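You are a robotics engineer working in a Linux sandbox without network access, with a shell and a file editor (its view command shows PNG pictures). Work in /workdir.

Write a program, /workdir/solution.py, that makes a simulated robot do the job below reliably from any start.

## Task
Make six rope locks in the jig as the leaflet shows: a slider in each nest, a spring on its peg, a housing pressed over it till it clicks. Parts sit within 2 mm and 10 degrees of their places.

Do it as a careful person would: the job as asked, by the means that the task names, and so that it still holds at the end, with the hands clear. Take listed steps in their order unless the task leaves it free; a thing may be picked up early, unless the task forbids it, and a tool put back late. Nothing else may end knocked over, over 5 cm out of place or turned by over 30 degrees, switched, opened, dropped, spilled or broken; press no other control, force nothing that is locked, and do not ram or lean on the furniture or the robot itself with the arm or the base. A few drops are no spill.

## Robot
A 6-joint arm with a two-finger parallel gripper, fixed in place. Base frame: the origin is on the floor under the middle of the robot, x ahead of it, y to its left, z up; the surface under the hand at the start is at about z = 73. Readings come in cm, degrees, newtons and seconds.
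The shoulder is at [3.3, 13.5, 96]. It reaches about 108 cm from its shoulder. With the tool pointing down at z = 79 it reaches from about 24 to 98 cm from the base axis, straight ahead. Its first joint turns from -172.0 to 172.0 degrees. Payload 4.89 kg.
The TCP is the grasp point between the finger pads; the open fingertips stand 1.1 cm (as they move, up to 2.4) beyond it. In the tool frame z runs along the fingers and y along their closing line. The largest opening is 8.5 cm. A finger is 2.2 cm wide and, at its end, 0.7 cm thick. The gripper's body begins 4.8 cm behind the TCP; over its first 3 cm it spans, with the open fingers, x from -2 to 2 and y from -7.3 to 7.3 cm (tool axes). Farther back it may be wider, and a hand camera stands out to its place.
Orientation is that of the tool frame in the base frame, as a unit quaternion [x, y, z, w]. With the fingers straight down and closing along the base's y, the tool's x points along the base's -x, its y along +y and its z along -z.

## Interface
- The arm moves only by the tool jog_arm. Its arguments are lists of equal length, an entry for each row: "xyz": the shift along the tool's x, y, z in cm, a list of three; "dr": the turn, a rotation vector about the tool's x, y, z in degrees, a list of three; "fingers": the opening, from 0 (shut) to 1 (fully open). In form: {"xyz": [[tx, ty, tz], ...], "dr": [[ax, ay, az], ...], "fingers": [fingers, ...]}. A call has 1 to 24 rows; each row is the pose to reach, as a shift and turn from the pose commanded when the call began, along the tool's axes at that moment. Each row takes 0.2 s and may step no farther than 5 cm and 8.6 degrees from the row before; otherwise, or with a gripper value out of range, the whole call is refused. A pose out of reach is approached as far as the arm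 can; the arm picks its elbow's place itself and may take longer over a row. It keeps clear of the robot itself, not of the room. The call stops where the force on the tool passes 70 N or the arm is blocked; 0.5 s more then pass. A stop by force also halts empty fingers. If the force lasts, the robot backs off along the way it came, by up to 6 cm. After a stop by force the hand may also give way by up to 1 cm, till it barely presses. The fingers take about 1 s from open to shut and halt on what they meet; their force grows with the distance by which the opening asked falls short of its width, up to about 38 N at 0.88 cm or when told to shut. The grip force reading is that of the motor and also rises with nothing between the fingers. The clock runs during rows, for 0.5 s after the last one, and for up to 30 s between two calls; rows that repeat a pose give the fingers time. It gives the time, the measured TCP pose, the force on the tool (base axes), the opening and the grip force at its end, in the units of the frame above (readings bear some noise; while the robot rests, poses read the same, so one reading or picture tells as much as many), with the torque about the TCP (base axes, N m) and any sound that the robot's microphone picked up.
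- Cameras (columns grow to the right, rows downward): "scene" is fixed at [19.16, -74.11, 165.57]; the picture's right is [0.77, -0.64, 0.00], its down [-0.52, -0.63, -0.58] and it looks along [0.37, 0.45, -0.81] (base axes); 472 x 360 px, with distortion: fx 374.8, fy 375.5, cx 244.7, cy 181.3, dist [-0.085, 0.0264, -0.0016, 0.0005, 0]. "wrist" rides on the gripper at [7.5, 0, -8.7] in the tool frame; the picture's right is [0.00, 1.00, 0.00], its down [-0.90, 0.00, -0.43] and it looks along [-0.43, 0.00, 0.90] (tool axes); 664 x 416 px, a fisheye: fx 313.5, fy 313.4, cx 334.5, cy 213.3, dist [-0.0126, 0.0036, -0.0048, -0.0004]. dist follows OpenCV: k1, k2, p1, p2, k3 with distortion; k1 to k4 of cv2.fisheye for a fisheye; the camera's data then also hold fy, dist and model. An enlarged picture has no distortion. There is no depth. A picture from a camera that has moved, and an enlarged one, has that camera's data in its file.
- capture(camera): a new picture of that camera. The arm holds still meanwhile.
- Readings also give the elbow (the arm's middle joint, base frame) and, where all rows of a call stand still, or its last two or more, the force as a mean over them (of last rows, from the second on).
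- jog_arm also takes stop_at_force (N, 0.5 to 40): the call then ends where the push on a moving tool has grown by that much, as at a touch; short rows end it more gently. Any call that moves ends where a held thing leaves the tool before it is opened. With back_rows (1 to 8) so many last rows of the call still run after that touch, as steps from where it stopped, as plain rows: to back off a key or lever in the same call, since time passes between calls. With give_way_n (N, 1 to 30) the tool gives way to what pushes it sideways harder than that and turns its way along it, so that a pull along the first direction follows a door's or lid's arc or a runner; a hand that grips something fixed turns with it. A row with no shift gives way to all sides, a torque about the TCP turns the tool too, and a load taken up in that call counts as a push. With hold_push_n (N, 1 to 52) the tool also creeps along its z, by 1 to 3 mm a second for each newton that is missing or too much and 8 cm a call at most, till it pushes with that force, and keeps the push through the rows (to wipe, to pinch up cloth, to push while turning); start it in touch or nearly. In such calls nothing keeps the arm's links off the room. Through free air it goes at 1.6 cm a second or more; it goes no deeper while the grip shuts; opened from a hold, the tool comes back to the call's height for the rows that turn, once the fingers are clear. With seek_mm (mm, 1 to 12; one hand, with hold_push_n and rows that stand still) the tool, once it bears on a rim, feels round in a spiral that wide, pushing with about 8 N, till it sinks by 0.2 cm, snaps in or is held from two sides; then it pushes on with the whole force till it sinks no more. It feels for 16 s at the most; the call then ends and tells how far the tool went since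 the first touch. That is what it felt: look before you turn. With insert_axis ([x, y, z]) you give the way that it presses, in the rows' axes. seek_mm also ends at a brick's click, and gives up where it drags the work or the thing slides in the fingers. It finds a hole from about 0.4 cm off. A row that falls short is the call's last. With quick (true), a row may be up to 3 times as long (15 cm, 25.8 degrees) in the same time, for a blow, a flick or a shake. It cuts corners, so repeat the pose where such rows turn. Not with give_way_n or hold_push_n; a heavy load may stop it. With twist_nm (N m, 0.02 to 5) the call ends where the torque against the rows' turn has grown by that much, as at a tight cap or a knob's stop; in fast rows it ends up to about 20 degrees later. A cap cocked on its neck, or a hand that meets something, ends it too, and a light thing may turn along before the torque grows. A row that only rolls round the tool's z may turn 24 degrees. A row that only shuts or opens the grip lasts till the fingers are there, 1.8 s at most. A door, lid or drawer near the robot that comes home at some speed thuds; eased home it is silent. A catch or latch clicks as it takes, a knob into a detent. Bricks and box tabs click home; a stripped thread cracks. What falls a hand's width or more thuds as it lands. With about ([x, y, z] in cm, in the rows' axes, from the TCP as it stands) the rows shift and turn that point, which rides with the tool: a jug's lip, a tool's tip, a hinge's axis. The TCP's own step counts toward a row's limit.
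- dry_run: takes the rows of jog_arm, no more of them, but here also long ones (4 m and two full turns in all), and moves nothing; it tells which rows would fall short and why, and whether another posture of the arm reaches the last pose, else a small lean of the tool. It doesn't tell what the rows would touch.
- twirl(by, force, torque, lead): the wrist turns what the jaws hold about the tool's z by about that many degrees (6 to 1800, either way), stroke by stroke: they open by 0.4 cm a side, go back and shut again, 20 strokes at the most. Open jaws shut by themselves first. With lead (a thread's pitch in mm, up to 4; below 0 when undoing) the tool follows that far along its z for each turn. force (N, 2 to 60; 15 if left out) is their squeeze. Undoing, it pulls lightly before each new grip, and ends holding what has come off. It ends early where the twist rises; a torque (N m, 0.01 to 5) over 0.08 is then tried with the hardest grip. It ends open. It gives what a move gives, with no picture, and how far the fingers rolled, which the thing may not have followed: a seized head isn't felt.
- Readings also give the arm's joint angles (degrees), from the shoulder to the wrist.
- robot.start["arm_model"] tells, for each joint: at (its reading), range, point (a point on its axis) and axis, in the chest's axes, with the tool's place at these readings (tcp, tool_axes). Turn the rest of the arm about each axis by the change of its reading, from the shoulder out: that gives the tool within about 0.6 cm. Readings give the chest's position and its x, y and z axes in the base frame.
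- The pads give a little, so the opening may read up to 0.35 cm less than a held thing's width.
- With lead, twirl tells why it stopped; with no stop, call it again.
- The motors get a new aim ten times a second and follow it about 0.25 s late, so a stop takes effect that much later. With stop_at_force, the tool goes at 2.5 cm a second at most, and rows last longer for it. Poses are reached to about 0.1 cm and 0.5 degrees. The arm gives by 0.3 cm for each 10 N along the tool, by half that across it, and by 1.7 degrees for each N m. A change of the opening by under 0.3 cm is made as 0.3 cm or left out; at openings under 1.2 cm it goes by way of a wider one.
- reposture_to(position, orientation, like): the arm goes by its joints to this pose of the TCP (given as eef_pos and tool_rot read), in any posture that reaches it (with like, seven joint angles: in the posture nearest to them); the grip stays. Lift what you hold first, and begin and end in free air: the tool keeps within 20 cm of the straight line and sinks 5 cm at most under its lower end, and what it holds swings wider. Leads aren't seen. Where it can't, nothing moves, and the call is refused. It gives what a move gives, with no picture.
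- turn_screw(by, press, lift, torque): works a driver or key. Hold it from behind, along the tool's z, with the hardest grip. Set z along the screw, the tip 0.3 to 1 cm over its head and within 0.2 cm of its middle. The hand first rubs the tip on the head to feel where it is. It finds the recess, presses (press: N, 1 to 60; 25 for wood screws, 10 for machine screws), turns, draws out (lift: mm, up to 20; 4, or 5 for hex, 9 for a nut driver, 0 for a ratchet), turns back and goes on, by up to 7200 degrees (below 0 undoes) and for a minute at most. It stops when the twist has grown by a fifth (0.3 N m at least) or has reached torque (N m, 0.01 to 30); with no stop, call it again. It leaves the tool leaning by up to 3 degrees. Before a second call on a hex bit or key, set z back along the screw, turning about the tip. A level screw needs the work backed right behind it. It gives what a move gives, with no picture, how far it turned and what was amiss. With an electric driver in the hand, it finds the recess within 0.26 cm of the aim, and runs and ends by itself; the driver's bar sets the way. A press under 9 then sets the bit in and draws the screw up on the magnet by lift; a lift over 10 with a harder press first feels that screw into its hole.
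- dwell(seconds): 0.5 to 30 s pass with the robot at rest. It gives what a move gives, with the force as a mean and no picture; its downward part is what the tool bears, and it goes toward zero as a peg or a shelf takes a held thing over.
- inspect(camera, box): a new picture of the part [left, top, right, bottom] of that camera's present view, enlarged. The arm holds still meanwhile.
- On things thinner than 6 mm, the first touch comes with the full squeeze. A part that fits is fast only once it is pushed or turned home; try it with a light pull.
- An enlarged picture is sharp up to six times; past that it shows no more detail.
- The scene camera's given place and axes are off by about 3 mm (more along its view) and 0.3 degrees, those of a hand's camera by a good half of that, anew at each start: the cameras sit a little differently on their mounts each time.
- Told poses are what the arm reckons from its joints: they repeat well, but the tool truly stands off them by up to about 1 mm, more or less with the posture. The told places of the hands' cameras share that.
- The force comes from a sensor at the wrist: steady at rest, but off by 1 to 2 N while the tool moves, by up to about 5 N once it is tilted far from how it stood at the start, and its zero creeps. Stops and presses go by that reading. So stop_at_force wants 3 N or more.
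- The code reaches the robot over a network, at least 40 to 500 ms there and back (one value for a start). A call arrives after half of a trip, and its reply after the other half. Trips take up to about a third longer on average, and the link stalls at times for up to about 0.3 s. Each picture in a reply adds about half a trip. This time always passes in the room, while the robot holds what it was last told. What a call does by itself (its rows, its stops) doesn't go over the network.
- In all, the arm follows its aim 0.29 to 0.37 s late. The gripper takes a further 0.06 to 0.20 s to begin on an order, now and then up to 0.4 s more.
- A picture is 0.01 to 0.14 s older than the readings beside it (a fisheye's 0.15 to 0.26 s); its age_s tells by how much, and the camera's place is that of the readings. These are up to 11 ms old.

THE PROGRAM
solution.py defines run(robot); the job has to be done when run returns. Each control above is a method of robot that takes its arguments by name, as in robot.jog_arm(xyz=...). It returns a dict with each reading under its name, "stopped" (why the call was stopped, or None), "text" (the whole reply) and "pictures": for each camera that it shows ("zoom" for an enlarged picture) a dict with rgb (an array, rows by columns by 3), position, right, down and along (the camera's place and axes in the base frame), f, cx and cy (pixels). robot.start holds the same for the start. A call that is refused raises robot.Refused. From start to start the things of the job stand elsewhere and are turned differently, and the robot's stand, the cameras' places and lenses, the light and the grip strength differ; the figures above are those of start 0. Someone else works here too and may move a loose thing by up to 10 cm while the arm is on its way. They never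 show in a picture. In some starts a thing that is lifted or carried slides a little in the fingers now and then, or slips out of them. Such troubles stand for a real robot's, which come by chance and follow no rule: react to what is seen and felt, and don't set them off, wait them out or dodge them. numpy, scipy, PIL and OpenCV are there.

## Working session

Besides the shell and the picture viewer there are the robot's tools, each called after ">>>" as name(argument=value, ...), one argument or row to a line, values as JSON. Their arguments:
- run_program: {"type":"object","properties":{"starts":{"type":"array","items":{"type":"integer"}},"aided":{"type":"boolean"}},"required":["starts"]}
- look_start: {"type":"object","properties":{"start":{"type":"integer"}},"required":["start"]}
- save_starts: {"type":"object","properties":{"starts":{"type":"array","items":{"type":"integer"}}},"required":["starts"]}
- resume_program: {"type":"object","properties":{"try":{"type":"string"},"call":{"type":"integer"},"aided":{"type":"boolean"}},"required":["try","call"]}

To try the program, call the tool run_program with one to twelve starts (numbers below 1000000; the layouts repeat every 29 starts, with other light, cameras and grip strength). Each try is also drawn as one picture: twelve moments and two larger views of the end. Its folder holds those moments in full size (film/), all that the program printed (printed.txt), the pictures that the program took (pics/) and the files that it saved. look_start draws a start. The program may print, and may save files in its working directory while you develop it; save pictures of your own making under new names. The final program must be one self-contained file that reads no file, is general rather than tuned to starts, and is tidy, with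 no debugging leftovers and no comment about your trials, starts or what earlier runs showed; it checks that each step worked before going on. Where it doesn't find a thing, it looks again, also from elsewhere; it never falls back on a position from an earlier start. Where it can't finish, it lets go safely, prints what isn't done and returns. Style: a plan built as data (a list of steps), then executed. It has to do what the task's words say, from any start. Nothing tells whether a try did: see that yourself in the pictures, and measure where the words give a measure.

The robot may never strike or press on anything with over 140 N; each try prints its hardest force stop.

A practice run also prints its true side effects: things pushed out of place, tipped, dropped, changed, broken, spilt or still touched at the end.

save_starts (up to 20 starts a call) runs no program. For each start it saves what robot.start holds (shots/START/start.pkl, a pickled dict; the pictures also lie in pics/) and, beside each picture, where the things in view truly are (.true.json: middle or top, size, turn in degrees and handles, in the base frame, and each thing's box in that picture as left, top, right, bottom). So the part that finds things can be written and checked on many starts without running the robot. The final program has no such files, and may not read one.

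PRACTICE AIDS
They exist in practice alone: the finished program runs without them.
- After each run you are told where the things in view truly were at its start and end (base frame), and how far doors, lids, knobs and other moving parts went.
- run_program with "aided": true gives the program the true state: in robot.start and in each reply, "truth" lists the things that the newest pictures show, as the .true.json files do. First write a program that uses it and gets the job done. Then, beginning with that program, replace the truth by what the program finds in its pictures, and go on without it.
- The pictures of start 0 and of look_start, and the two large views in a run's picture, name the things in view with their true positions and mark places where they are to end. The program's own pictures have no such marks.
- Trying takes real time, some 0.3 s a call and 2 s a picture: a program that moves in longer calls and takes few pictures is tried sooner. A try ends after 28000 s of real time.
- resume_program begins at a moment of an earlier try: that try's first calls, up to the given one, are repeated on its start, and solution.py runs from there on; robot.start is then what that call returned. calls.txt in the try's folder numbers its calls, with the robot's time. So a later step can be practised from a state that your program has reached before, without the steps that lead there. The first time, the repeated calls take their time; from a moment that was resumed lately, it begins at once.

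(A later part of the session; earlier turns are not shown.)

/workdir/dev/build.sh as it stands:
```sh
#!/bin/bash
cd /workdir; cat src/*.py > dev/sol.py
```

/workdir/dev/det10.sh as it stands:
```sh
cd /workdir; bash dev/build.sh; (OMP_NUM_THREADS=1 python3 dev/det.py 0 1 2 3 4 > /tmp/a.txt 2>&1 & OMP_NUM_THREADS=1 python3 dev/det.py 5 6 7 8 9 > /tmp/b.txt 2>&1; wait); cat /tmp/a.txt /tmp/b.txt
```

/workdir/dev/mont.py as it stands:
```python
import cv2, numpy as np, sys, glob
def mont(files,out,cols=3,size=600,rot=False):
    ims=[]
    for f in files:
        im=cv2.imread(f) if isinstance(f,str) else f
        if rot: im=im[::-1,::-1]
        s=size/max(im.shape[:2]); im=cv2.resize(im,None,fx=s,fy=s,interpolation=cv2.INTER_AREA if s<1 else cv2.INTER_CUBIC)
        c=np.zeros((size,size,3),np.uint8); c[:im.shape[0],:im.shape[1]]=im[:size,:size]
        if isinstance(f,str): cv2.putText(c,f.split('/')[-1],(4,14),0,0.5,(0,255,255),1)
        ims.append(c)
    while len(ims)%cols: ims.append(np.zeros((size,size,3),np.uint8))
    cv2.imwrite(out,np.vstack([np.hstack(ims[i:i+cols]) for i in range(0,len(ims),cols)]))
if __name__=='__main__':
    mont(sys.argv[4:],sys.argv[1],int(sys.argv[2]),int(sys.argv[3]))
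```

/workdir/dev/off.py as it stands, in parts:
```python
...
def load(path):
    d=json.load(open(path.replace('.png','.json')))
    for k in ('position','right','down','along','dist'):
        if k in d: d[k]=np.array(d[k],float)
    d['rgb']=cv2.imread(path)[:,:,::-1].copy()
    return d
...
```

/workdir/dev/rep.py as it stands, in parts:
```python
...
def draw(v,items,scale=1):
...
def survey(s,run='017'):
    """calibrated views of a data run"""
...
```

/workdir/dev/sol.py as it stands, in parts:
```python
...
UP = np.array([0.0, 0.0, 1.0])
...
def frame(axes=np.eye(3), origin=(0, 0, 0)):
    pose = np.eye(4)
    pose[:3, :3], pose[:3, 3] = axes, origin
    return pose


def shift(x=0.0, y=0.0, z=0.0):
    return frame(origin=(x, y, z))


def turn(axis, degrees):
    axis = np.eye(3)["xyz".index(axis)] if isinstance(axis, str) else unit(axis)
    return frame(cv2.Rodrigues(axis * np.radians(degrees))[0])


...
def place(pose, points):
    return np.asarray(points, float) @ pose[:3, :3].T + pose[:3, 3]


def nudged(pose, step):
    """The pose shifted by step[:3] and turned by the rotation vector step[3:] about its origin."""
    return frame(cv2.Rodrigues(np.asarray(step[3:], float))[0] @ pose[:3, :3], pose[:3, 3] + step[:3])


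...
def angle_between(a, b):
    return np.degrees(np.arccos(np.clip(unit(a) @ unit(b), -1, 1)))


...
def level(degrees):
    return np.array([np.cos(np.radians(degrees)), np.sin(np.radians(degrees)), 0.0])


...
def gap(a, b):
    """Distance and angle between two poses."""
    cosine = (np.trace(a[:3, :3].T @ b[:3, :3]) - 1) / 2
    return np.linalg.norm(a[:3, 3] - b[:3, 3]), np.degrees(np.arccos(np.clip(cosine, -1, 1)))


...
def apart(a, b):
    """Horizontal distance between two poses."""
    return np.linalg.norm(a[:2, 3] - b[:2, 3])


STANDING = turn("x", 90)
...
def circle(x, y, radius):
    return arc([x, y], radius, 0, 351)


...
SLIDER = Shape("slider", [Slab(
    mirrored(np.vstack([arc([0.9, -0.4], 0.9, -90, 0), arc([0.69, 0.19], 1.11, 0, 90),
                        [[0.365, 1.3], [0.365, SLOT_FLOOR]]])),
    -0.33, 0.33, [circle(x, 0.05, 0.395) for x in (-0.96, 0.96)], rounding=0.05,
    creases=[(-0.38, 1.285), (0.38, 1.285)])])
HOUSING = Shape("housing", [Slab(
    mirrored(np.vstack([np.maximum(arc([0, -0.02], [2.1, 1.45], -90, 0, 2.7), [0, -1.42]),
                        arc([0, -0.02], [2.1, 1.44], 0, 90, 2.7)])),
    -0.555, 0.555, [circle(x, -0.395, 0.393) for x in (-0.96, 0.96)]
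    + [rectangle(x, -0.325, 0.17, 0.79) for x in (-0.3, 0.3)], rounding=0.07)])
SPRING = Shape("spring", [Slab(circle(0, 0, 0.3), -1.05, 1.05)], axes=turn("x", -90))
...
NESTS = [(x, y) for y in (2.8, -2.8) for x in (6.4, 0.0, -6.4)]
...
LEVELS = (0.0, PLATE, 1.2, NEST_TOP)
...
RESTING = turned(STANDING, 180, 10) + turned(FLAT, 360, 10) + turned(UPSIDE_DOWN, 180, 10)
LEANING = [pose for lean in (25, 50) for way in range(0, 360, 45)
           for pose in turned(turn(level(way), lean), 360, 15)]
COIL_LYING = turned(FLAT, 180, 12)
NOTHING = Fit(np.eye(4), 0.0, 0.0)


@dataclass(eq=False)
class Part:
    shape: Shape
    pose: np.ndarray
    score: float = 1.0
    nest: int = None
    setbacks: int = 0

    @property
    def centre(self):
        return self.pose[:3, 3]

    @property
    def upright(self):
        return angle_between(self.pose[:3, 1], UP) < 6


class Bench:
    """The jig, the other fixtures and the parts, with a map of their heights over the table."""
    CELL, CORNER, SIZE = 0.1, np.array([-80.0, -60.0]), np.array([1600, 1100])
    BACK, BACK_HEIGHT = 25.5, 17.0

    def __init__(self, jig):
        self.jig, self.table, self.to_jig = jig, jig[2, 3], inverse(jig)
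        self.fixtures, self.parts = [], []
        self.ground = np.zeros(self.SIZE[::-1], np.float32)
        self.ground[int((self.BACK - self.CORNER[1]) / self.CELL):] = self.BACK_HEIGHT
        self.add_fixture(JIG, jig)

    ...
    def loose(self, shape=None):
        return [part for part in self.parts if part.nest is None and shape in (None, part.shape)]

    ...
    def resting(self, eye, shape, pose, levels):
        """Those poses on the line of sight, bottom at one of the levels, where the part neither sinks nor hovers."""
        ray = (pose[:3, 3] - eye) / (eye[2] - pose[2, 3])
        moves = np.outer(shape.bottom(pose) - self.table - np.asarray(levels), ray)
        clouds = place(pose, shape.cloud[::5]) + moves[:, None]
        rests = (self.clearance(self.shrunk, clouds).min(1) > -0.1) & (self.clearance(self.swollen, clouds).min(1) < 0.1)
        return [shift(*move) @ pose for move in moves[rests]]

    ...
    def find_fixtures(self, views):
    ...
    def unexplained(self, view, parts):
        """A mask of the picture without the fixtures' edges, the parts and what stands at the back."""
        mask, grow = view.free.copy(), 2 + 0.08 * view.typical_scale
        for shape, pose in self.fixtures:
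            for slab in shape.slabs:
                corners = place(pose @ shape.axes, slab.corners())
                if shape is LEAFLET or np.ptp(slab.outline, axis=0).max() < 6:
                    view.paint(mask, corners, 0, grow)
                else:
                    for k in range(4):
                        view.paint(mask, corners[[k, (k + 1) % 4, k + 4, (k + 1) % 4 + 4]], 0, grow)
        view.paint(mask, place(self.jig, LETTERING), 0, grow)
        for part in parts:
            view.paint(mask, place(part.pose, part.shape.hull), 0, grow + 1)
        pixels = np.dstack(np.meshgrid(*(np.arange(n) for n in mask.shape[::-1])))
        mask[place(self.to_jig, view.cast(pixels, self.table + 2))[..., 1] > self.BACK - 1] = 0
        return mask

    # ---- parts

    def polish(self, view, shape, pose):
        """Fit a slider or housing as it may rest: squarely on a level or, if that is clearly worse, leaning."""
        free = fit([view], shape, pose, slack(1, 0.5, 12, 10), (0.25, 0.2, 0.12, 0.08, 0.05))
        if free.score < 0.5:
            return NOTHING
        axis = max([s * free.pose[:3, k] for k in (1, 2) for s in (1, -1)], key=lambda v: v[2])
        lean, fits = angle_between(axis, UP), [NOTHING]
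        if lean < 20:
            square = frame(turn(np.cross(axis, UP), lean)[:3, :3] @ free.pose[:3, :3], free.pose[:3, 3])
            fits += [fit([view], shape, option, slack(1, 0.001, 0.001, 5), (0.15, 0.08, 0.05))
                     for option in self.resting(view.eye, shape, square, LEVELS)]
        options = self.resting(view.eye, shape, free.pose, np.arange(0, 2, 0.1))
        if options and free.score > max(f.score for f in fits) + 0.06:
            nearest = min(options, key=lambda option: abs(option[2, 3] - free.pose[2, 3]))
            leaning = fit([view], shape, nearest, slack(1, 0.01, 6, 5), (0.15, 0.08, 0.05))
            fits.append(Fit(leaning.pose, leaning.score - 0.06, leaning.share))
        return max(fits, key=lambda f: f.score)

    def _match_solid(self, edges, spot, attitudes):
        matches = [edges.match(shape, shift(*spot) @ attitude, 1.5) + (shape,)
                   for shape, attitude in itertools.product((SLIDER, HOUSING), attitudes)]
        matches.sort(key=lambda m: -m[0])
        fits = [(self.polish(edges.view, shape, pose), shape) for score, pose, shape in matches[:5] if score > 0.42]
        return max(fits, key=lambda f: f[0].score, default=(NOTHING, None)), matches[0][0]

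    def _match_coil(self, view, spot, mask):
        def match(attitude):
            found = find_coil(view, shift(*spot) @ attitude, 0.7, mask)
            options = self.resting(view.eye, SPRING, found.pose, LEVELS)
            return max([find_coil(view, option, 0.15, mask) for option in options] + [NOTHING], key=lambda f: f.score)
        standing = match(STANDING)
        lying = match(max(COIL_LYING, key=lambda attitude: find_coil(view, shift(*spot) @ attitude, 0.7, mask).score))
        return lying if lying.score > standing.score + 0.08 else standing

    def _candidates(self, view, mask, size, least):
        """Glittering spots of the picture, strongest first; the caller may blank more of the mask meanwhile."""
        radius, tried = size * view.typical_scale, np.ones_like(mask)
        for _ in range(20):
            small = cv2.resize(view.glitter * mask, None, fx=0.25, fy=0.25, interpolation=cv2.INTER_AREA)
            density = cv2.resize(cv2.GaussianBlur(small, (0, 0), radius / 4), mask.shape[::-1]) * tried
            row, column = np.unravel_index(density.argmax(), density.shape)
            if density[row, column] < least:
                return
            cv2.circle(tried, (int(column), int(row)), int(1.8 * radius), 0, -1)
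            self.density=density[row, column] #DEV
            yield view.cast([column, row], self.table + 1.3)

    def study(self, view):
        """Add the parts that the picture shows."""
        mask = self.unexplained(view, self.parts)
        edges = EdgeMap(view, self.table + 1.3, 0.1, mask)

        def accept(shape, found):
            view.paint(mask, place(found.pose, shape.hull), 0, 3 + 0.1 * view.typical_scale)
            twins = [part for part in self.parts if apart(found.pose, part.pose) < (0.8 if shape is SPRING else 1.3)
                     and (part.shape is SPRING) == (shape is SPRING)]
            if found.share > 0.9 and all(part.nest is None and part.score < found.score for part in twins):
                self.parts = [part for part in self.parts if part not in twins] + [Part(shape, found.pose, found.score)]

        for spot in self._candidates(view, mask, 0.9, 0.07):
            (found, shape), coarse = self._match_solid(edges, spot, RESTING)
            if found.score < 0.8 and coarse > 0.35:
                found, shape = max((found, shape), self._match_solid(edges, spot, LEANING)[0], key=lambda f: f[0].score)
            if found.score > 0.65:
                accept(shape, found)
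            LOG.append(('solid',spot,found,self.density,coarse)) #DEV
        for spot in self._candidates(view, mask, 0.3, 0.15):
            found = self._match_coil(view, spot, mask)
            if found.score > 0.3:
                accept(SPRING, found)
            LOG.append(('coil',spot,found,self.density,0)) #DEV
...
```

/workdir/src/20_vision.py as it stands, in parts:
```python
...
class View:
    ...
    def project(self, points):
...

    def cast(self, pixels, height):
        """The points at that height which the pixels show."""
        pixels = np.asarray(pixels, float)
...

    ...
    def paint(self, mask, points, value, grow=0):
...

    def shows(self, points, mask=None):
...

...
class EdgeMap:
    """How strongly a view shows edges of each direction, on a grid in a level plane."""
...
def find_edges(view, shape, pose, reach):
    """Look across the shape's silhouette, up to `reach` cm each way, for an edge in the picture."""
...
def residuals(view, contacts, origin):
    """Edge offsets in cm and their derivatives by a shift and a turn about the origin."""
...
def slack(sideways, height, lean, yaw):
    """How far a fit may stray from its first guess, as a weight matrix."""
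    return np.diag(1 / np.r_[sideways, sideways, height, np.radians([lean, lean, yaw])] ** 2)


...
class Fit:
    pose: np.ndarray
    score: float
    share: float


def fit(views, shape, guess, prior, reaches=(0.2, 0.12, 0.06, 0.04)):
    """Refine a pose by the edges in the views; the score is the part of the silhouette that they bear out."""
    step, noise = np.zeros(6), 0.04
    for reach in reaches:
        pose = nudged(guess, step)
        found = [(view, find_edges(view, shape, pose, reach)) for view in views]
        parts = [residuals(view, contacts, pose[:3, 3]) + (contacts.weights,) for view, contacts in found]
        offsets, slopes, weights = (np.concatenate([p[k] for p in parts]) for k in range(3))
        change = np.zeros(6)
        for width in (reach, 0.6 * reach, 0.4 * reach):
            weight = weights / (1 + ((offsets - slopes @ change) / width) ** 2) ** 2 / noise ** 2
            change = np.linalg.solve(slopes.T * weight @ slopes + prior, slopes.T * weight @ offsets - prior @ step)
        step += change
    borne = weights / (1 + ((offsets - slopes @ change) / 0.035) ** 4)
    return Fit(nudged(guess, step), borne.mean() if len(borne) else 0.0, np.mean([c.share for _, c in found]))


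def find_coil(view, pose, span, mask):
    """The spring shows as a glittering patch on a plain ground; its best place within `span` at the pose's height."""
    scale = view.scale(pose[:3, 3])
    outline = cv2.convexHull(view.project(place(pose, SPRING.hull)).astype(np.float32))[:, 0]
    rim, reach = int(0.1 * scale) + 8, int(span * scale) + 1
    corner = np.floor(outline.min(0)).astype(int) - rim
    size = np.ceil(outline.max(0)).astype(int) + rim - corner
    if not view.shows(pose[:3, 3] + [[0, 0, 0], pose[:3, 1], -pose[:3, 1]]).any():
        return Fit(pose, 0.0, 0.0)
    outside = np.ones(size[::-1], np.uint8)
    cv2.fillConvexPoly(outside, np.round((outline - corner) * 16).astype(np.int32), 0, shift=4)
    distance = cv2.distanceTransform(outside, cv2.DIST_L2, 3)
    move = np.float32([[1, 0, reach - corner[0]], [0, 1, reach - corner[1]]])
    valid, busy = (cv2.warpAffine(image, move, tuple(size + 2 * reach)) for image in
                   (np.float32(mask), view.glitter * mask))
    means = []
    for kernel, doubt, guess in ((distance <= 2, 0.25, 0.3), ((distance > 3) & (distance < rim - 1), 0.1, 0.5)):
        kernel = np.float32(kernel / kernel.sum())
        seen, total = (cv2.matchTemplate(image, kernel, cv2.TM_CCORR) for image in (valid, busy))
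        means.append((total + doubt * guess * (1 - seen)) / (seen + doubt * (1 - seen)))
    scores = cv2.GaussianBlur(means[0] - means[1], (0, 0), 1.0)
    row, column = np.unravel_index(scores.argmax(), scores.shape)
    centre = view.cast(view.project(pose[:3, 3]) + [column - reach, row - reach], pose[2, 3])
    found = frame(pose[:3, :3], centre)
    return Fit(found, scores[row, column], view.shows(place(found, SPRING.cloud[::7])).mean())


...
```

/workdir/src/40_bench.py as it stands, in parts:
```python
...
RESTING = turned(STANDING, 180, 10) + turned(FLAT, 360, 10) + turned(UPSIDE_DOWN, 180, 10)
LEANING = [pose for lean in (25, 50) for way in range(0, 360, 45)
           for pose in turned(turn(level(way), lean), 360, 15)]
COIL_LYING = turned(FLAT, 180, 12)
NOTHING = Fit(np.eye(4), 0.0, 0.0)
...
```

View /tmp/m.png

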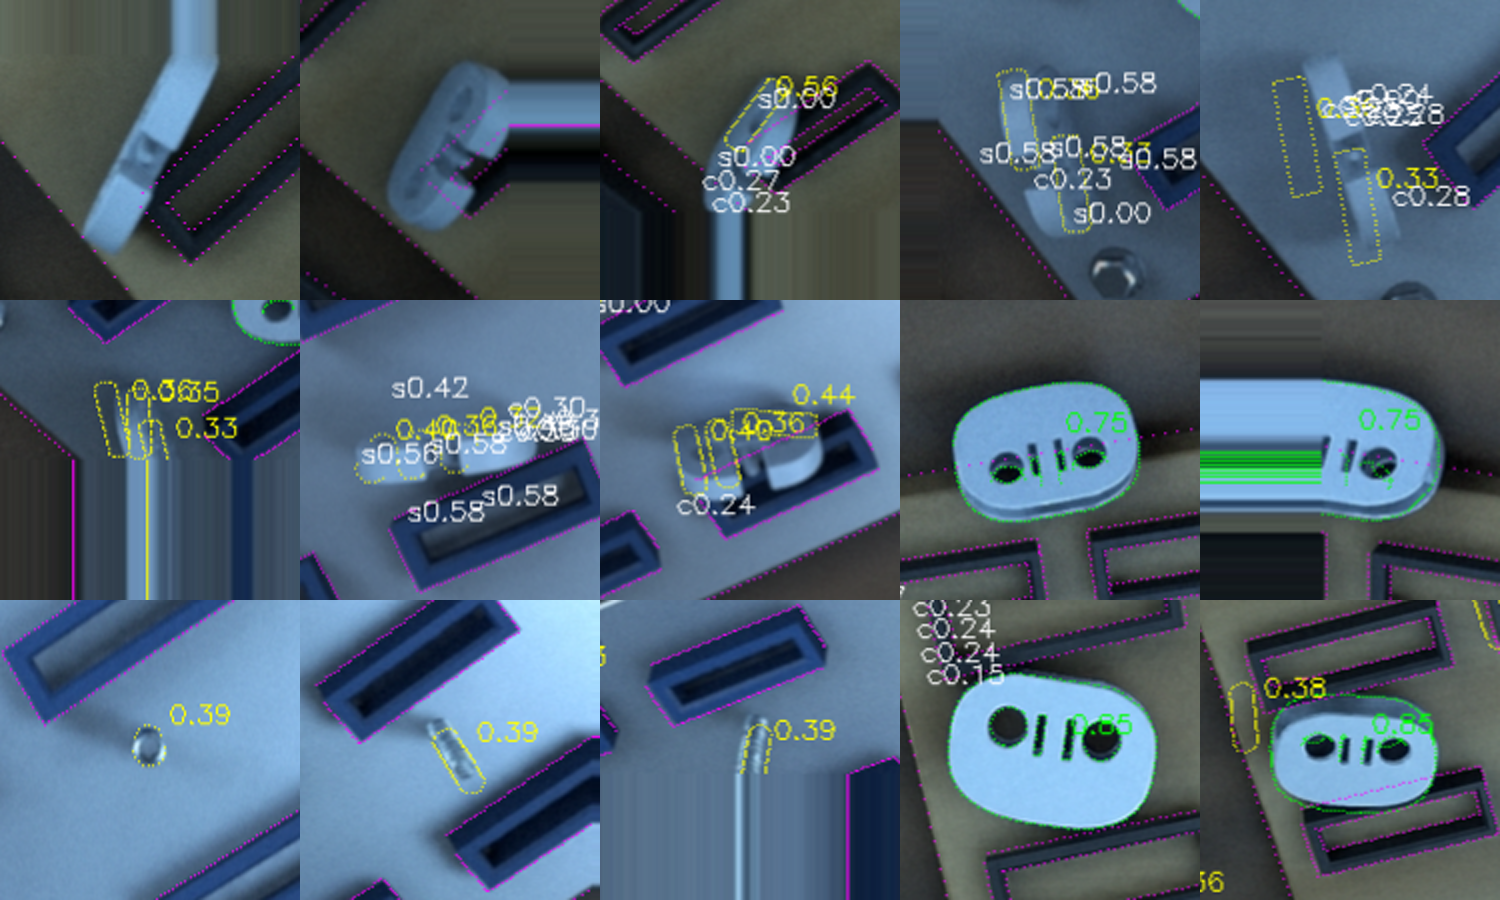

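```bash
cd /workdir; python3 - <<'E'
p='src/20_vision.py'; s=open(p).read()
a=s.index("def fit(views"); b=s.index("def find_coil")
s=s[:a]+'''def fit(views, shape, guess, prior, reaches=(0.2, 0.12, 0.06, 0.04)):
    """Refine a pose by the edges in the views; the score is the part of the silhouette that they bear out.

    The first view is the reference; each of the others may be off by a small shift of its own.
    """
    play = [0.003 * np.linalg.norm(view.eye - guess[:3, 3]) for view in views[1:]]
    prior = np.diag(np.r_[prior, np.repeat(play, 3)] ** -2.0)
    step, noise = np.zeros(len(prior)), 0.04
    for reach in reaches:
        rows, shares = [], []
        for k, view in enumerate(views):
            own = np.eye(3, len(step), 3 + 3 * k) * (k > 0)
            pose = shift(*own @ step) @ nudged(guess, step[:6])
            contacts = find_edges(view, shape, pose, reach)
            offsets, slopes = residuals(view, contacts, pose[:3, 3])
            rows.append((offsets, slopes @ np.eye(6, len(step)) + slopes[:, :3] @ own, contacts.weights))
            shares.append(contacts.share)
        offsets, slopes, weights = map(np.concatenate, zip(*rows))
        change = np.zeros(len(step))
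        for width in (reach, 0.6 * reach, 0.4 * reach):
            weight = weights / (1 + ((offsets - slopes @ change) / width) ** 2) ** 2 / noise ** 2
            change = np.linalg.solve(slopes.T * weight @ slopes + prior, slopes.T * weight @ offsets - prior @ step)
        step += change
    borne = weights / (1 + ((offsets - slopes @ change) / 0.035) ** 4)
    return Fit(nudged(guess, step[:6]), borne.mean() if len(borne) else 0.0, sum(shares))


'''+s[b:]
s=s.replace('''    """How far a fit may stray from its first guess, as a weight matrix."""
    return np.diag(1 / np.r_[sideways, sideways, height, np.radians([lean, lean, yaw])] ** 2)''','''    """How far a fit may stray from its first guess."""
    return np.r_[sideways, sideways, height, np.radians([lean, lean, yaw])]''')
open(p,'w').write(s)

p='src/40_bench.py'; s=open(p).read()
s=s.replace("""        pixels = np.dstack(np.meshgrid(*(np.arange(n) for n in mask.shape[::-1])))
        mask[place(self.to_jig, view.cast(pixels, self.table + 2))[..., 1] > self.BACK - 1] = 0
        return mask""","""        pixels = np.dstack(np.meshgrid(*(np.arange(2, n, 4) for n in mask.shape[::-1])))
        depth = place(self.to_jig, view.cast(pixels, self.table + 2))[..., 1]
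        return mask * cv2.resize(np.uint8((depth > self.FRONT) & (depth < self.BACK - 1)), mask.shape[::-1])""")
s=s.replace("BACK, BACK_HEIGHT = 25.5, 17.0","FRONT, BACK, BACK_HEIGHT = -38.0, 25.5, 17.0")
a=s.index("    # ---- parts")
s=s[:a]+'''    # ---- parts

    def _polish(self, views, shape, rough):
        """Fit a slider or housing as it may rest: squarely on a level or, if that is clearly worse, leaning."""
        eye, reaches = views[0].eye, (0.25, 0.15, 0.08, 0.05)
        axis = max([s * rough.pose[:3, k] for k in (1, 2) for s in (1, -1)], key=lambda v: v[2])
        lean, best = angle_between(axis, UP), NOTHING
        if lean < 25:
            square = frame(turn(np.cross(axis, UP), lean)[:3, :3] @ rough.pose[:3, :3], rough.pose[:3, 3])
            best = best_of(fit(views, shape, option, slack(1, 0.001, 0.001, 5), reaches)
                           for option in self.resting(eye, shape, square, LEVELS))
        if best.score < 0.85:
            options = self.resting(eye, shape, rough.pose, np.arange(0, 2, 0.1))[::4]
            leaning = best_of(fit(views, shape, option, slack(1, 0.2, 10, 8), (0.3,) + reaches) for option in options)
            bottom = shape.bottom(leaning.pose) - self.table
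            if leaning.score > best.score + 0.06 and self.resting(eye, shape, leaning.pose, bottom + np.r_[-0.2, 0, 0.2]):
                best = Fit(leaning.pose, leaning.score - 0.06, leaning.share)
        return best

    def _match_solid(self, masks, edges, spot):
        view, best = edges.view, Part(SLIDER, np.eye(4), 0.0)
        for attitudes in (RESTING, LEANING):
            matches = sorted((edges.match(shape, shift(*spot) @ attitude, 1.5) + (shape,)
                              for shape, attitude in itertools.product((SLIDER, HOUSING), attitudes)), key=lambda m: -m[0])
            roughs = [(fit([view], shape, pose, slack(1, 0.5, 12, 10), (0.25, 0.2, 0.12, 0.08, 0.05)), shape)
                      for score, pose, shape in matches[:5] if score > 0.42]
            tried = []
            for rough, shape in sorted(roughs, key=lambda r: -r[0].score):
                if rough.score > max(0.5, best.score - 0.1) and not any(same_pose(rough.pose, t) for t in tried):
                    tried.append(rough.pose)
                    found = self._polish(witnesses(view, masks, shape, rough.pose), shape, rough)
                    best = max(best, Part(shape, found.pose, found.credit), key=lambda part: part.score)
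            if best.score > SURE or matches[0][0] < 0.38:
                break
        return best

    def _match_coil(self, masks, edges, spot):
        view = edges.view

        def borne_out(pose):
            fits = [find_coil(other, pose, 0.2, masks[other]) for other in witnesses(view, masks, SPRING, pose)]
            shares = np.array([found.share for found in fits]) + 1e-6
            return Fit(fits[0].pose, shares @ [found.score for found in fits] / shares.sum(), shares.sum())

        def match(attitudes):
            rough = best_of(find_coil(view, shift(*spot) @ attitude, 0.7, masks[view]) for attitude in attitudes)
            return best_of(borne_out(option) for option in self.resting(view.eye, SPRING, rough.pose, LEVELS))
        found = match([STANDING])
        if found.score < SURE:
            lying = match(COIL_LYING)
            found = best_of([found, Fit(lying.pose, lying.score - 0.1, lying.share)])
        return Part(SPRING, found.pose, found.credit)

    def _candidates(self, view, mask, size, least):
        """Glittering spots of the picture, strongest first; the caller may blank more of the mask meanwhile."""
        radius, tried = size * view.typical_scale, np.ones_like(mask)
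        for _ in range(20):
            small = cv2.resize(view.glitter * mask, None, fx=0.25, fy=0.25, interpolation=cv2.INTER_AREA)
            density = cv2.resize(cv2.GaussianBlur(small, (0, 0), radius / 4), mask.shape[::-1]) * tried
            row, column = np.unravel_index(density.argmax(), density.shape)
            if density[row, column] < least:
                return
            cv2.circle(tried, (int(column), int(row)), int(2.2 * radius), 0, -1)
            self.density=density[row, column] #DEV
            yield view.cast([column, row], self.table + 1.3)

    def _admit(self, new):
        """Keep the better of two findings at one place, and the best six of a kind."""
        twins = [part for part in self.parts if (part.shape is SPRING) == (new.shape is SPRING)
                 and apart(new.pose, part.pose) < (0.8 if new.shape is SPRING else 1.3)]
        if all(part.nest is None and part.score < new.score for part in twins):
            self.parts = [part for part in self.parts if part not in twins] + [new]
        if sum(part.shape is new.shape for part in self.parts) > len(NESTS):
            self.parts.remove(min(self.loose(new.shape), key=lambda part: part.score))

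    def study(self, views):
        """Add the parts that the pictures show."""
        for match, size, density, least in ((self._match_solid, 0.9, 0.13, 0.5), (self._match_coil, 0.3, 0.3, 0.35)):
            masks = {view: self.unexplained(view, self.parts) for view in views}
            for view in views:
                edges = EdgeMap(view, self.table + 1.3, 0.1, masks[view])
                for spot in self._candidates(view, masks[view], size, density):
                    part = match(masks, edges, spot)
                    LOG.append((view,spot,part,self.density)) #DEV
                    if part.score > least:
                        self._admit(part)
                        for other in views if part.score > SURE else [view]:
                            other.paint(masks[other], place(part.pose, part.shape.hull), 0, 3 + 0.1 * other.typical_scale)
LOG=[] #DEV
'''
s=s.replace('''NOTHING = Fit(np.eye(4), 0.0, 0.0)
''','''NOTHING = Fit(np.eye(4), 0.0, 0.0)
SURE = 0.72


def best_of(fits):
    return max(fits, key=lambda found: found.score, default=NOTHING)


def same_pose(a, b):
    distance, angle = gap(a, b)
    return distance < 0.3 and angle < 6


def witnesses(first, views, shape, pose):
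    """The first view and up to two more that show the part well, from other sides."""
    chosen, hull = [first], place(pose, shape.hull[::9])

    def worth(view):
        parting = min(angle_between(view.eye - pose[:3, 3], other.eye - pose[:3, 3]) for other in chosen)
        return (view.shows(hull).mean() - 0.5) * min(parting, 30)
    for _ in range(2):
        chosen += [view for view in [max(views, key=worth)] if worth(view) > 1]
    return chosen
''')
open(p,'w').write(s)
p='src/20_vision.py'; s=open(p).read()
s=s.replace('''    score: float
    share: float


def fit(''','''    score: float
    share: float

    @property
    def credit(self):
        """The score, lowered where the views show little of the thing."""
        return self.score * np.interp(self.share, [0.5, 1.0, 1.6], [0.3, 0.88, 1.0])


def fit(''')
open(p,'w').write(s)
E
cat > dev/det.py <<'E'
import sys,time; sys.path.insert(0,'/workdir/dev')
from rep import *
import sol
from mont import mont
np.set_printoptions(precision=2,suppress=True,linewidth=200)
COL={'slider':(0,0,255),'housing':(0,255,0),'spring':(0,255,255)}
def truth_of(log,s):
    T=dict(log['truth'])
    import json
    for f in glob.glob(f'/workdir/shots/{s}/pics/*.true.json')+glob.glob(f'/workdir/shots/{s}/*.true.json'):
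        d=json.load(open(f)); d=d if isinstance(d,list) else d.get('things',[])
        for t in d: T[(t['name'],tuple(t['centre']))]=t
    return [t for k,t in T.items() if k[0].startswith('rope lock') and 'leaflet' not in k[0]]
def one(s,run='017',show=False):
    log,jig,V=survey(s,run); t0=time.time()
    B=Bench(jig); B.find_fixtures(V[:1]+V[6:]); t1=time.time()
    sol.LOG.clear(); B.study(V[1:]); t2=time.time()
    ims=[draw(v,[(p.shape,p.pose,COL[p.shape.name],f'{p.score:.2f}') for p in B.parts]+[(sh,po,(255,0,255)) for sh,po in B.fixtures]) for v in V[1:]]
    T=truth_of(log,s); out=[]
    for t in T:
        c=[p for p in B.parts if p.shape.name in t['name']]
        p=min(c,key=lambda p:np.linalg.norm(p.centre-t['centre'])) if c else None
        e=np.linalg.norm(p.centre-t['centre']) if p else 99
        tilt=angle_between(p.pose[:3,1],UP) if p else 0
        if e>0.3 or abs(min(tilt,180-tilt)-min(t['tilt'],180-t['tilt']))>6: out.append(f"   BAD {t['name'][10:]} {place(B.to_jig,t['centre']).round(1)} tilt {t['tilt']} e={e:.2f} "+(f"{(p.centre-t['centre']).round(1)} tilt {tilt:.0f} sc {p.score:.2f}" if e<3 else ''))
    far=lambda p,c=T:min(np.linalg.norm(p.centre[:2]-t['centre'][:2]) for t in c)>1
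    for p in B.parts:
        if far(p): out.append(f'   extra {p.shape.name} {place(B.to_jig,p.centre).round(1)} {p.score:.2f}')
    F=[p for v,sp,p,d in sol.LOG if p.score>0 and min(np.linalg.norm(p.centre[:2]-q.centre[:2]) for q in B.parts)>1.5]
    print(s,[len(B.loose(x)) for x in (SLIDER,SPRING,HOUSING)],len(T),f'{t1-t0:.0f}s {t2-t1:.0f}s',len(sol.LOG),'min',[round(float(min([p.score for p in B.loose(x)],default=0)),2) for x in (SLIDER,SPRING,HOUSING)],'false',[round(float(max([p.score for p in F if p.shape is x],default=0)),2) for x in (SLIDER,SPRING,HOUSING)])
    if out: print('\n'.join(out))
    pickle.dump(ims,open(f'/tmp/det{s}.pkl','wb'))
    pickle.dump((jig,[(sh.name,po) for sh,po in B.fixtures],[(p.shape.name,p.pose) for p in B.parts]),open(f'/tmp/bench{s}.pkl','wb'))
if __name__=='__main__':
    for s in sys.argv[1:]: one(int(s))
E
bash dev/det10.sh
```

```text
0 [6, 6, 6] 18 2s 23s 50 min [0.74, 0.73, 0.78] false [0.0, 0.16, 0.0]
1 [6, 6, 6] 16 2s 24s 78 min [0.8, 0.63, 0.84] false [0.11, 0.46, 0.16]
   extra housing [-25.2  13.4   0.5] 0.92
   extra housing [ -5.  -23.6   0.6] 0.85
2 [6, 6, 6] 18 2s 24s 77 min [0.52, 0.69, 0.76] false [0.0, 0.28, 0.0]
   BAD slider [13.5  0.1  0.6] tilt 75 e=0.34 [-0.1 -0.   0.3] tilt 76 sc 0.52
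   BAD spring [37.3 14.9  1. ] tilt 0 e=0.34 [ 0.1 -0.3  0. ] tilt 0 sc 0.79
3 [6, 6, 6] 18 2s 21s 81 min [0.76, 0.62, 0.71] false [0.0, 0.24, 0.0]
   BAD housing [-16.2 -23.4   0.6] tilt 90 e=0.26 [ 0.  -0.   0.3] tilt 81 sc 0.71
4 [6, 6, 6] 16 2s 15s 29 min [0.74, 0.74, 0.78] false [0.0, 0.14, 0.0]
   extra housing [-2.5 11.9  0.6] 0.92
   extra housing [-35.8  12.4   0.5] 0.78
5 [6, 6, 6] 18 2s 19s 57 min [0.79, 0.63, 0.79] false [0.0, 0.24, 0.0]
6 [6, 6, 6] 18 2s 27s 72 min [0.75, 0.81, 0.79] false [0.0, 0.2, 0.23]
7 [6, 6, 6] 18 2s 19s 69 min [0.73, 0.52, 0.67] false [0.0, 0.23, 0.0]
8 [6, 6, 6] 18 2s 24s 71 min [0.79, 0.5, 0.65] false [0.31, 0.21, 0.0]
   BAD housing [-22.   -9.4   1.4] tilt 134 e=0.42 [-0.1 -0.1  0.4] tilt 94 sc 0.65
9 [6, 6, 6] 18 2s 21s 49 min [0.76, 0.57, 0.67] false [0.34, 0.23, 0.0]
```

```bash
cd /workdir; cat > /tmp/sp.py <<'E'
import sys; sys.path.insert(0,'/workdir/dev')
from det import *
s=8; log,jig,V=survey(s); B=Bench(jig); B.find_fixtures(V[:1]+V[6:]); c=place(jig,[-22,-9.4,1.4])
print([t for t in truth_of(log,s) if np.linalg.norm(c-t['centre'])<1])
masks={v:B.unexplained(v,[]) for v in V[1:]}; ims=[]
for v in V[1:]:
    if not v.shows(c): continue
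    edges=EdgeMap(v,B.table+1.3,0.1,masks[v])
    for att in (RESTING,LEANING):
        ms=sorted((edges.match(HOUSING,shift(*c)@a,1.5) for a in att),key=lambda m:-m[0])
        for sc,po in ms[:5]:
            r=fit([v],HOUSING,po,slack(1,0.5,12,10),(0.25,0.2,0.12,0.08,0.05)); W=witnesses(v,masks,HOUSING,r.pose); f=B._polish(W,HOUSING,r)
            j=fit(W,HOUSING,r.pose,slack(1,0.5,12,10),(0.3,0.25,0.15,0.08,0.05))
            print(f'{sc:.2f} {r.score:.2f}',(r.pose[:3,3]-c).round(1),round(angle_between(r.pose[:3,1],UP)),len(W),f'{f.score:.2f} {j.score:.2f}',round(angle_between(j.pose[:3,1],UP)),(j.pose[:3,3]-c).round(1),len(B.resting(v.eye,HOUSING,r.pose,np.arange(0,2,.1))))
    x,y=v.project(c); ims.append(cv2.getRectSubPix(draw(v,[(HOUSING,j.pose)]),(150,150),(float(x),float(y))))
mont(ims,'/tmp/m.png',3,400)
E
python3 /tmp/sp.py
```

```text
[{'name': 'rope lock housing', 'centre': [58.7, -7.0, 74.4], 'size': [4.2, 1.1, 2.8], 'yaw': -91.0, 'tilt': 134, 'foot_top_z': [72.9, 75.8], 'box': [125, 190, 143, 202]}]
0.59 0.79 [-0.1 -0.1  0.4] 94 1 0.76 0.79 94 [-0.2 -0.1  0.4] 2
0.59 0.59 [-0.  -0.1  0.2] 86 1 0.62 0.59 86 [-0.  -0.1  0.2] 2
0.57 0.59 [-0.  -0.1  0.2] 86 1 0.62 0.60 86 [-0.  -0.1  0.2] 2
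0.57 0.79 [-0.1 -0.1  0.4] 94 1 0.76 0.81 94 [-0.2 -0.1  0.4] 2
0.56 0.54 [ 0.1 -0.1 -0.1] 107 2 0.57 0.53 111 [-0.1 -0.1 -0.1] 3
0.70 0.62 [-0.  -0.1 -0.1] 111 2 0.58 0.52 111 [-0.  -0.1 -0.1] 5
0.66 0.65 [-0.  -0.1 -0.3] 73 2 0.50 0.57 74 [ 0.1 -0.1 -0.5] 5
0.65 0.58 [-0.1 -0.1  0. ] 71 1 0.70 0.66 70 [-0.1 -0.1 -0.1] 6
0.65 0.51 [ 0.1 -0.1 -0.3] 91 2 0.66 0.54 96 [ 0.  -0.1 -0.1] 4
0.64 0.60 [ 0.4 -0.1 -1.1] 114 2 0.49 0.54 116 [ 0.1 -0.1 -0.6] 4
0.42 0.55 [-0.2  0.   0.4] 89 2 0.58 0.54 88 [-0.1 -0.   0.2] 2
0.41 0.50 [-0.2  0.   0.3] 96 2 0.66 0.70 94 [-0.2  0.   0.4] 3
0.40 0.52 [-0.3  0.1  0.5] 101 2 0.66 0.70 94 [-0.2  0.   0.4] 3
0.40 0.57 [-0.2  0.   0.4] 89 2 0.58 0.54 88 [-0.1 -0.   0.2] 2
0.39 0.49 [-0.2  0.   0.3] 95 2 0.66 0.70 94 [-0.2  0.   0.4] 3
0.51 0.59 [-0.   0.3 -0.1] 121 2 0.32 0.56 117 [ 0.1 -0.2 -0.4] 4
0.50 0.59 [ 0.4 -0.5 -1.3] 117 2 0.51 0.51 119 [ 0.6 -0.5 -1.7] 3
0.49 0.51 [-0.1  0.3  0.1] 58 2 0.31 0.49 47 [ 0.   0.1 -0. ] 4
0.48 0.49 [ 0.   0.2 -0.2] 89 2 0.26 0.51 85 [ 0.1  0.1 -0.2] 4
0.48 0.59 [-0.3  0.2  0.6] 91 2 0.58 0.54 88 [-0.1 -0.   0.2] 3
```

View /tmp/m.png

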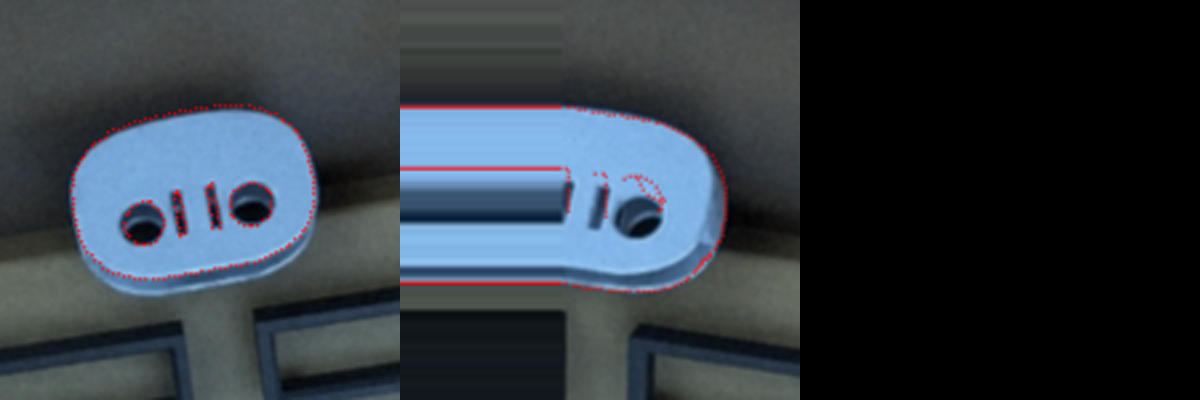

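```bash
cd /workdir; cat >> /tmp/sp.py <<'E'
print()
v=[v for v in V[1:] if v.shows(c)][0]; edges=EdgeMap(v,B.table+1.3,0.1,masks[v])
ms=sorted((edges.match(HOUSING,shift(*c)@a,1.5) for a in LEANING),key=lambda m:-m[0]); ims=[]
for k,(sc,po) in enumerate(ms[:40]):
    r=fit([v],HOUSING,po,slack(1,0.5,12,10),(0.25,0.2,0.12,0.08,0.05)); W=witnesses(v,masks,HOUSING,r.pose); f=B._polish(W,HOUSING,r)
    if angle_between(po[:3,1],UP)>120: 
        print(k,f'{sc:.2f} {r.score:.2f} {f.score:.2f}',round(angle_between(po[:3,1],UP)),round(angle_between(r.pose[:3,1],UP)),(r.pose[:3,3]-c).round(1))
        x,y=v.project(c); ims.append(cv2.getRectSubPix(draw(v,[(HOUSING,r.pose)]),(120,120),(float(x),float(y))))
mont(ims[:4],'/tmp/m.png',4,360)
E
python3 /tmp/sp.py | tail -n +22
```

```text
4 0.64 0.60 0.49 123 114 [ 0.4 -0.1 -1.1]
9 0.63 0.59 0.00 123 116 [-0.4 -0.3  0.8]
10 0.63 0.57 0.84 123 131 [ 0.  -0.1 -0.1]
14 0.62 0.52 0.00 123 117 [-0.2  0.1  0.3]
37 0.55 0.52 0.47 140 138 [-0.2 -0.1  0.2]
39 0.55 0.89 0.84 140 136 [-0.1 -0.1  0.2]
```

View /tmp/m.png

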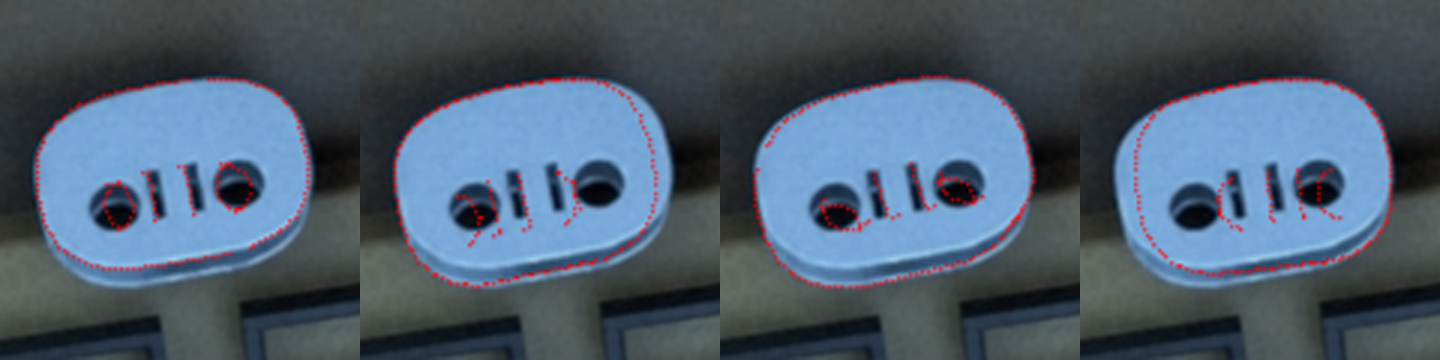

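```bash
cd /workdir; python3 - <<'E'
p='src/40_bench.py'; s=open(p).read()
s=s.replace("for attitudes in (RESTING, LEANING):","for attitudes, count in ((RESTING, 5), (LEANING, 20)):")
s=s.replace("in matches[:5] if score > 0.42]","in matches[:count] if score > 0.42]")
s=s.replace("if rough.score > max(0.5, best.score - 0.1) and not any(same_pose(rough.pose, t) for t in tried):","if rough.score > 0.5 and best.score < 0.8 and not any(same_pose(rough.pose, t) for t in tried):")
s=s.replace("for lean in (25, 50) for way in range(0, 360, 45)","for lean in (22, 42, 62) for way in range(0, 360, 45)")
open(p,'w').write(s)
E
bash dev/det10.sh
```

```text
0 [6, 6, 6] 18 2s 28s 48 min [0.74, 0.73, 0.78] false [0.0, 0.16, 0.0]
1 [6, 6, 6] 16 2s 29s 78 min [0.8, 0.63, 0.84] false [0.0, 0.46, 0.0]
   extra housing [-25.2  13.4   0.5] 0.92
   extra housing [ -5.  -23.6   0.6] 0.85
2 [6, 6, 6] 18 2s 27s 76 min [0.51, 0.69, 0.76] false [0.0, 0.28, 0.0]
   BAD slider [13.5  0.1  0.6] tilt 75 e=0.38 [-0.1 -0.   0.4] tilt 76 sc 0.51
   BAD spring [37.3 14.9  1. ] tilt 0 e=0.34 [ 0.1 -0.3  0. ] tilt 0 sc 0.79
3 [6, 6, 6] 18 2s 25s 81 min [0.76, 0.62, 0.71] false [0.0, 0.24, 0.0]
   BAD housing [-16.2 -23.4   0.6] tilt 90 e=0.42 [-0.  -0.   0.4] tilt 81 sc 0.71
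4 [6, 6, 6] 16 2s 16s 29 min [0.74, 0.74, 0.78] false [0.0, 0.14, 0.08]
   extra housing [-2.5 11.9  0.6] 0.92
   extra housing [-35.8  12.4   0.5] 0.78
5 [6, 6, 6] 18 2s 21s 57 min [0.79, 0.63, 0.79] false [0.28, 0.24, 0.0]
6 [6, 6, 6] 18 2s 35s 72 min [0.75, 0.81, 0.79] false [0.0, 0.2, 0.23]
7 [6, 6, 6] 18 2s 23s 69 min [0.73, 0.52, 0.67] false [0.25, 0.23, 0.44]
8 [6, 6, 6] 18 2s 29s 71 min [0.79, 0.5, 0.65] false [0.31, 0.21, 0.0]
   BAD housing [-22.   -9.4   1.4] tilt 134 e=0.42 [-0.1 -0.1  0.4] tilt 94 sc 0.65
9 [6, 6, 6] 18 2s 26s 49 min [0.76, 0.57, 0.67] false [0.34, 0.23, 0.06]
```

```bash
cd /workdir; python3 - <<'E'
p='src/40_bench.py'; s=open(p).read()
a=s.index("    def _match_solid("); b=s.index("    def _match_coil(")
s=s[:a]+'''    def _match_solid(self, masks, edges, spot):
        """Try the resting attitudes, then leaning ones, then tilts of the best so far, until one fits well."""
        view, best, tried = edges.view, Part(SLIDER, np.eye(4), 0.0), []
        for attitudes, count in ((RESTING, 5), (LEANING, 8), (TILTS, 12)):
            guesses = ([(best.shape, tilt @ frame(best.pose[:3, :3])) for tilt in TILTS] if attitudes is TILTS
                       else itertools.product((SLIDER, HOUSING), attitudes))
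            matches = sorted((edges.match(shape, shift(*spot) @ attitude, 1.5) + (shape,)
                              for shape, attitude in guesses), key=lambda m: -m[0])
            roughs = [(fit([view], shape, pose, slack(1, 0.5, 12, 10), (0.25, 0.2, 0.12, 0.08, 0.05)), shape)
                      for score, pose, shape in matches[:count] if score > 0.42]
            for rough, shape in sorted(roughs, key=lambda r: -r[0].score):
                if rough.score > 0.5 and best.score < 0.8 and not any(same_pose(rough.pose, t) for t in tried):
                    tried.append(rough.pose)
                    found = self._polish(witnesses(view, masks, shape, rough.pose), shape, rough)
                    best = max(best, Part(shape, found.pose, found.credit), key=lambda part: part.score)
            if best.score > SURE or matches[0][0] < 0.38 or (attitudes is LEANING and not best.score):
                break
        return best

'''+s[b:]
s=s.replace("for lean in (22, 42, 62) for way in range(0, 360, 45)","for lean in (25, 50) for way in range(0, 360, 45)")
s=s.replace("COIL_LYING =","TILTS = [turn(level(way), lean) for lean in range(10, 60, 10) for way in range(0, 360, 15)]\nCOIL_LYING =")
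open(p,'w').write(s)
E
bash dev/build.sh;  (OMP_NUM_THREADS=1 python3 dev/det.py 2 3 > /tmp/a.txt 2>&1 & OMP_NUM_THREADS=1 python3 dev/det.py 8 9 > /tmp/b.txt 2>&1; wait); cat /tmp/a.txt /tmp/b.txt
cat > /tmp/sp.py <<'E'
import sys; sys.path.insert(0,'/workdir/dev')
from det import *
ims=[]
for s,p in ((2,(13.5,.1,.6)),(2,(37.3,14.9,1)),(3,(-16.2,-23.4,.6))):
    log,jig,V=survey(s); D=pickle.load(open(f'/tmp/det{s}.pkl','rb')); c=place(jig,p); n=0
    for v,im in zip(V[1:],D):
        if v.shows(c) and n<3:
            n+=1; x,y=v.project(c); ims.append(cv2.getRectSubPix(im,(150,150),(float(x),float(y))))
mont(ims,'/tmp/m.png',4,300)
E
python3 /tmp/sp.py
```

```text
2 [6, 6, 6] 18 2s 22s 76 min [0.52, 0.69, 0.76] false [0.0, 0.28, 0.0]
   BAD slider [13.5  0.1  0.6] tilt 75 e=0.37 [-0.1 -0.   0.3] tilt 76 sc 0.52
   BAD spring [37.3 14.9  1. ] tilt 0 e=0.34 [ 0.1 -0.3  0. ] tilt 0 sc 0.79
3 [6, 6, 6] 18 2s 22s 81 min [0.76, 0.62, 0.71] false [0.0, 0.24, 0.0]
   BAD housing [-16.2 -23.4   0.6] tilt 90 e=0.26 [ 0.  -0.   0.3] tilt 81 sc 0.71
8 [6, 6, 6] 18 2s 22s 67 min [0.79, 0.5, 0.72] false [0.31, 0.21, 0.0]
9 [6, 6, 6] 18 2s 22s 49 min [0.76, 0.57, 0.67] false [0.34, 0.23, 0.0]
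```

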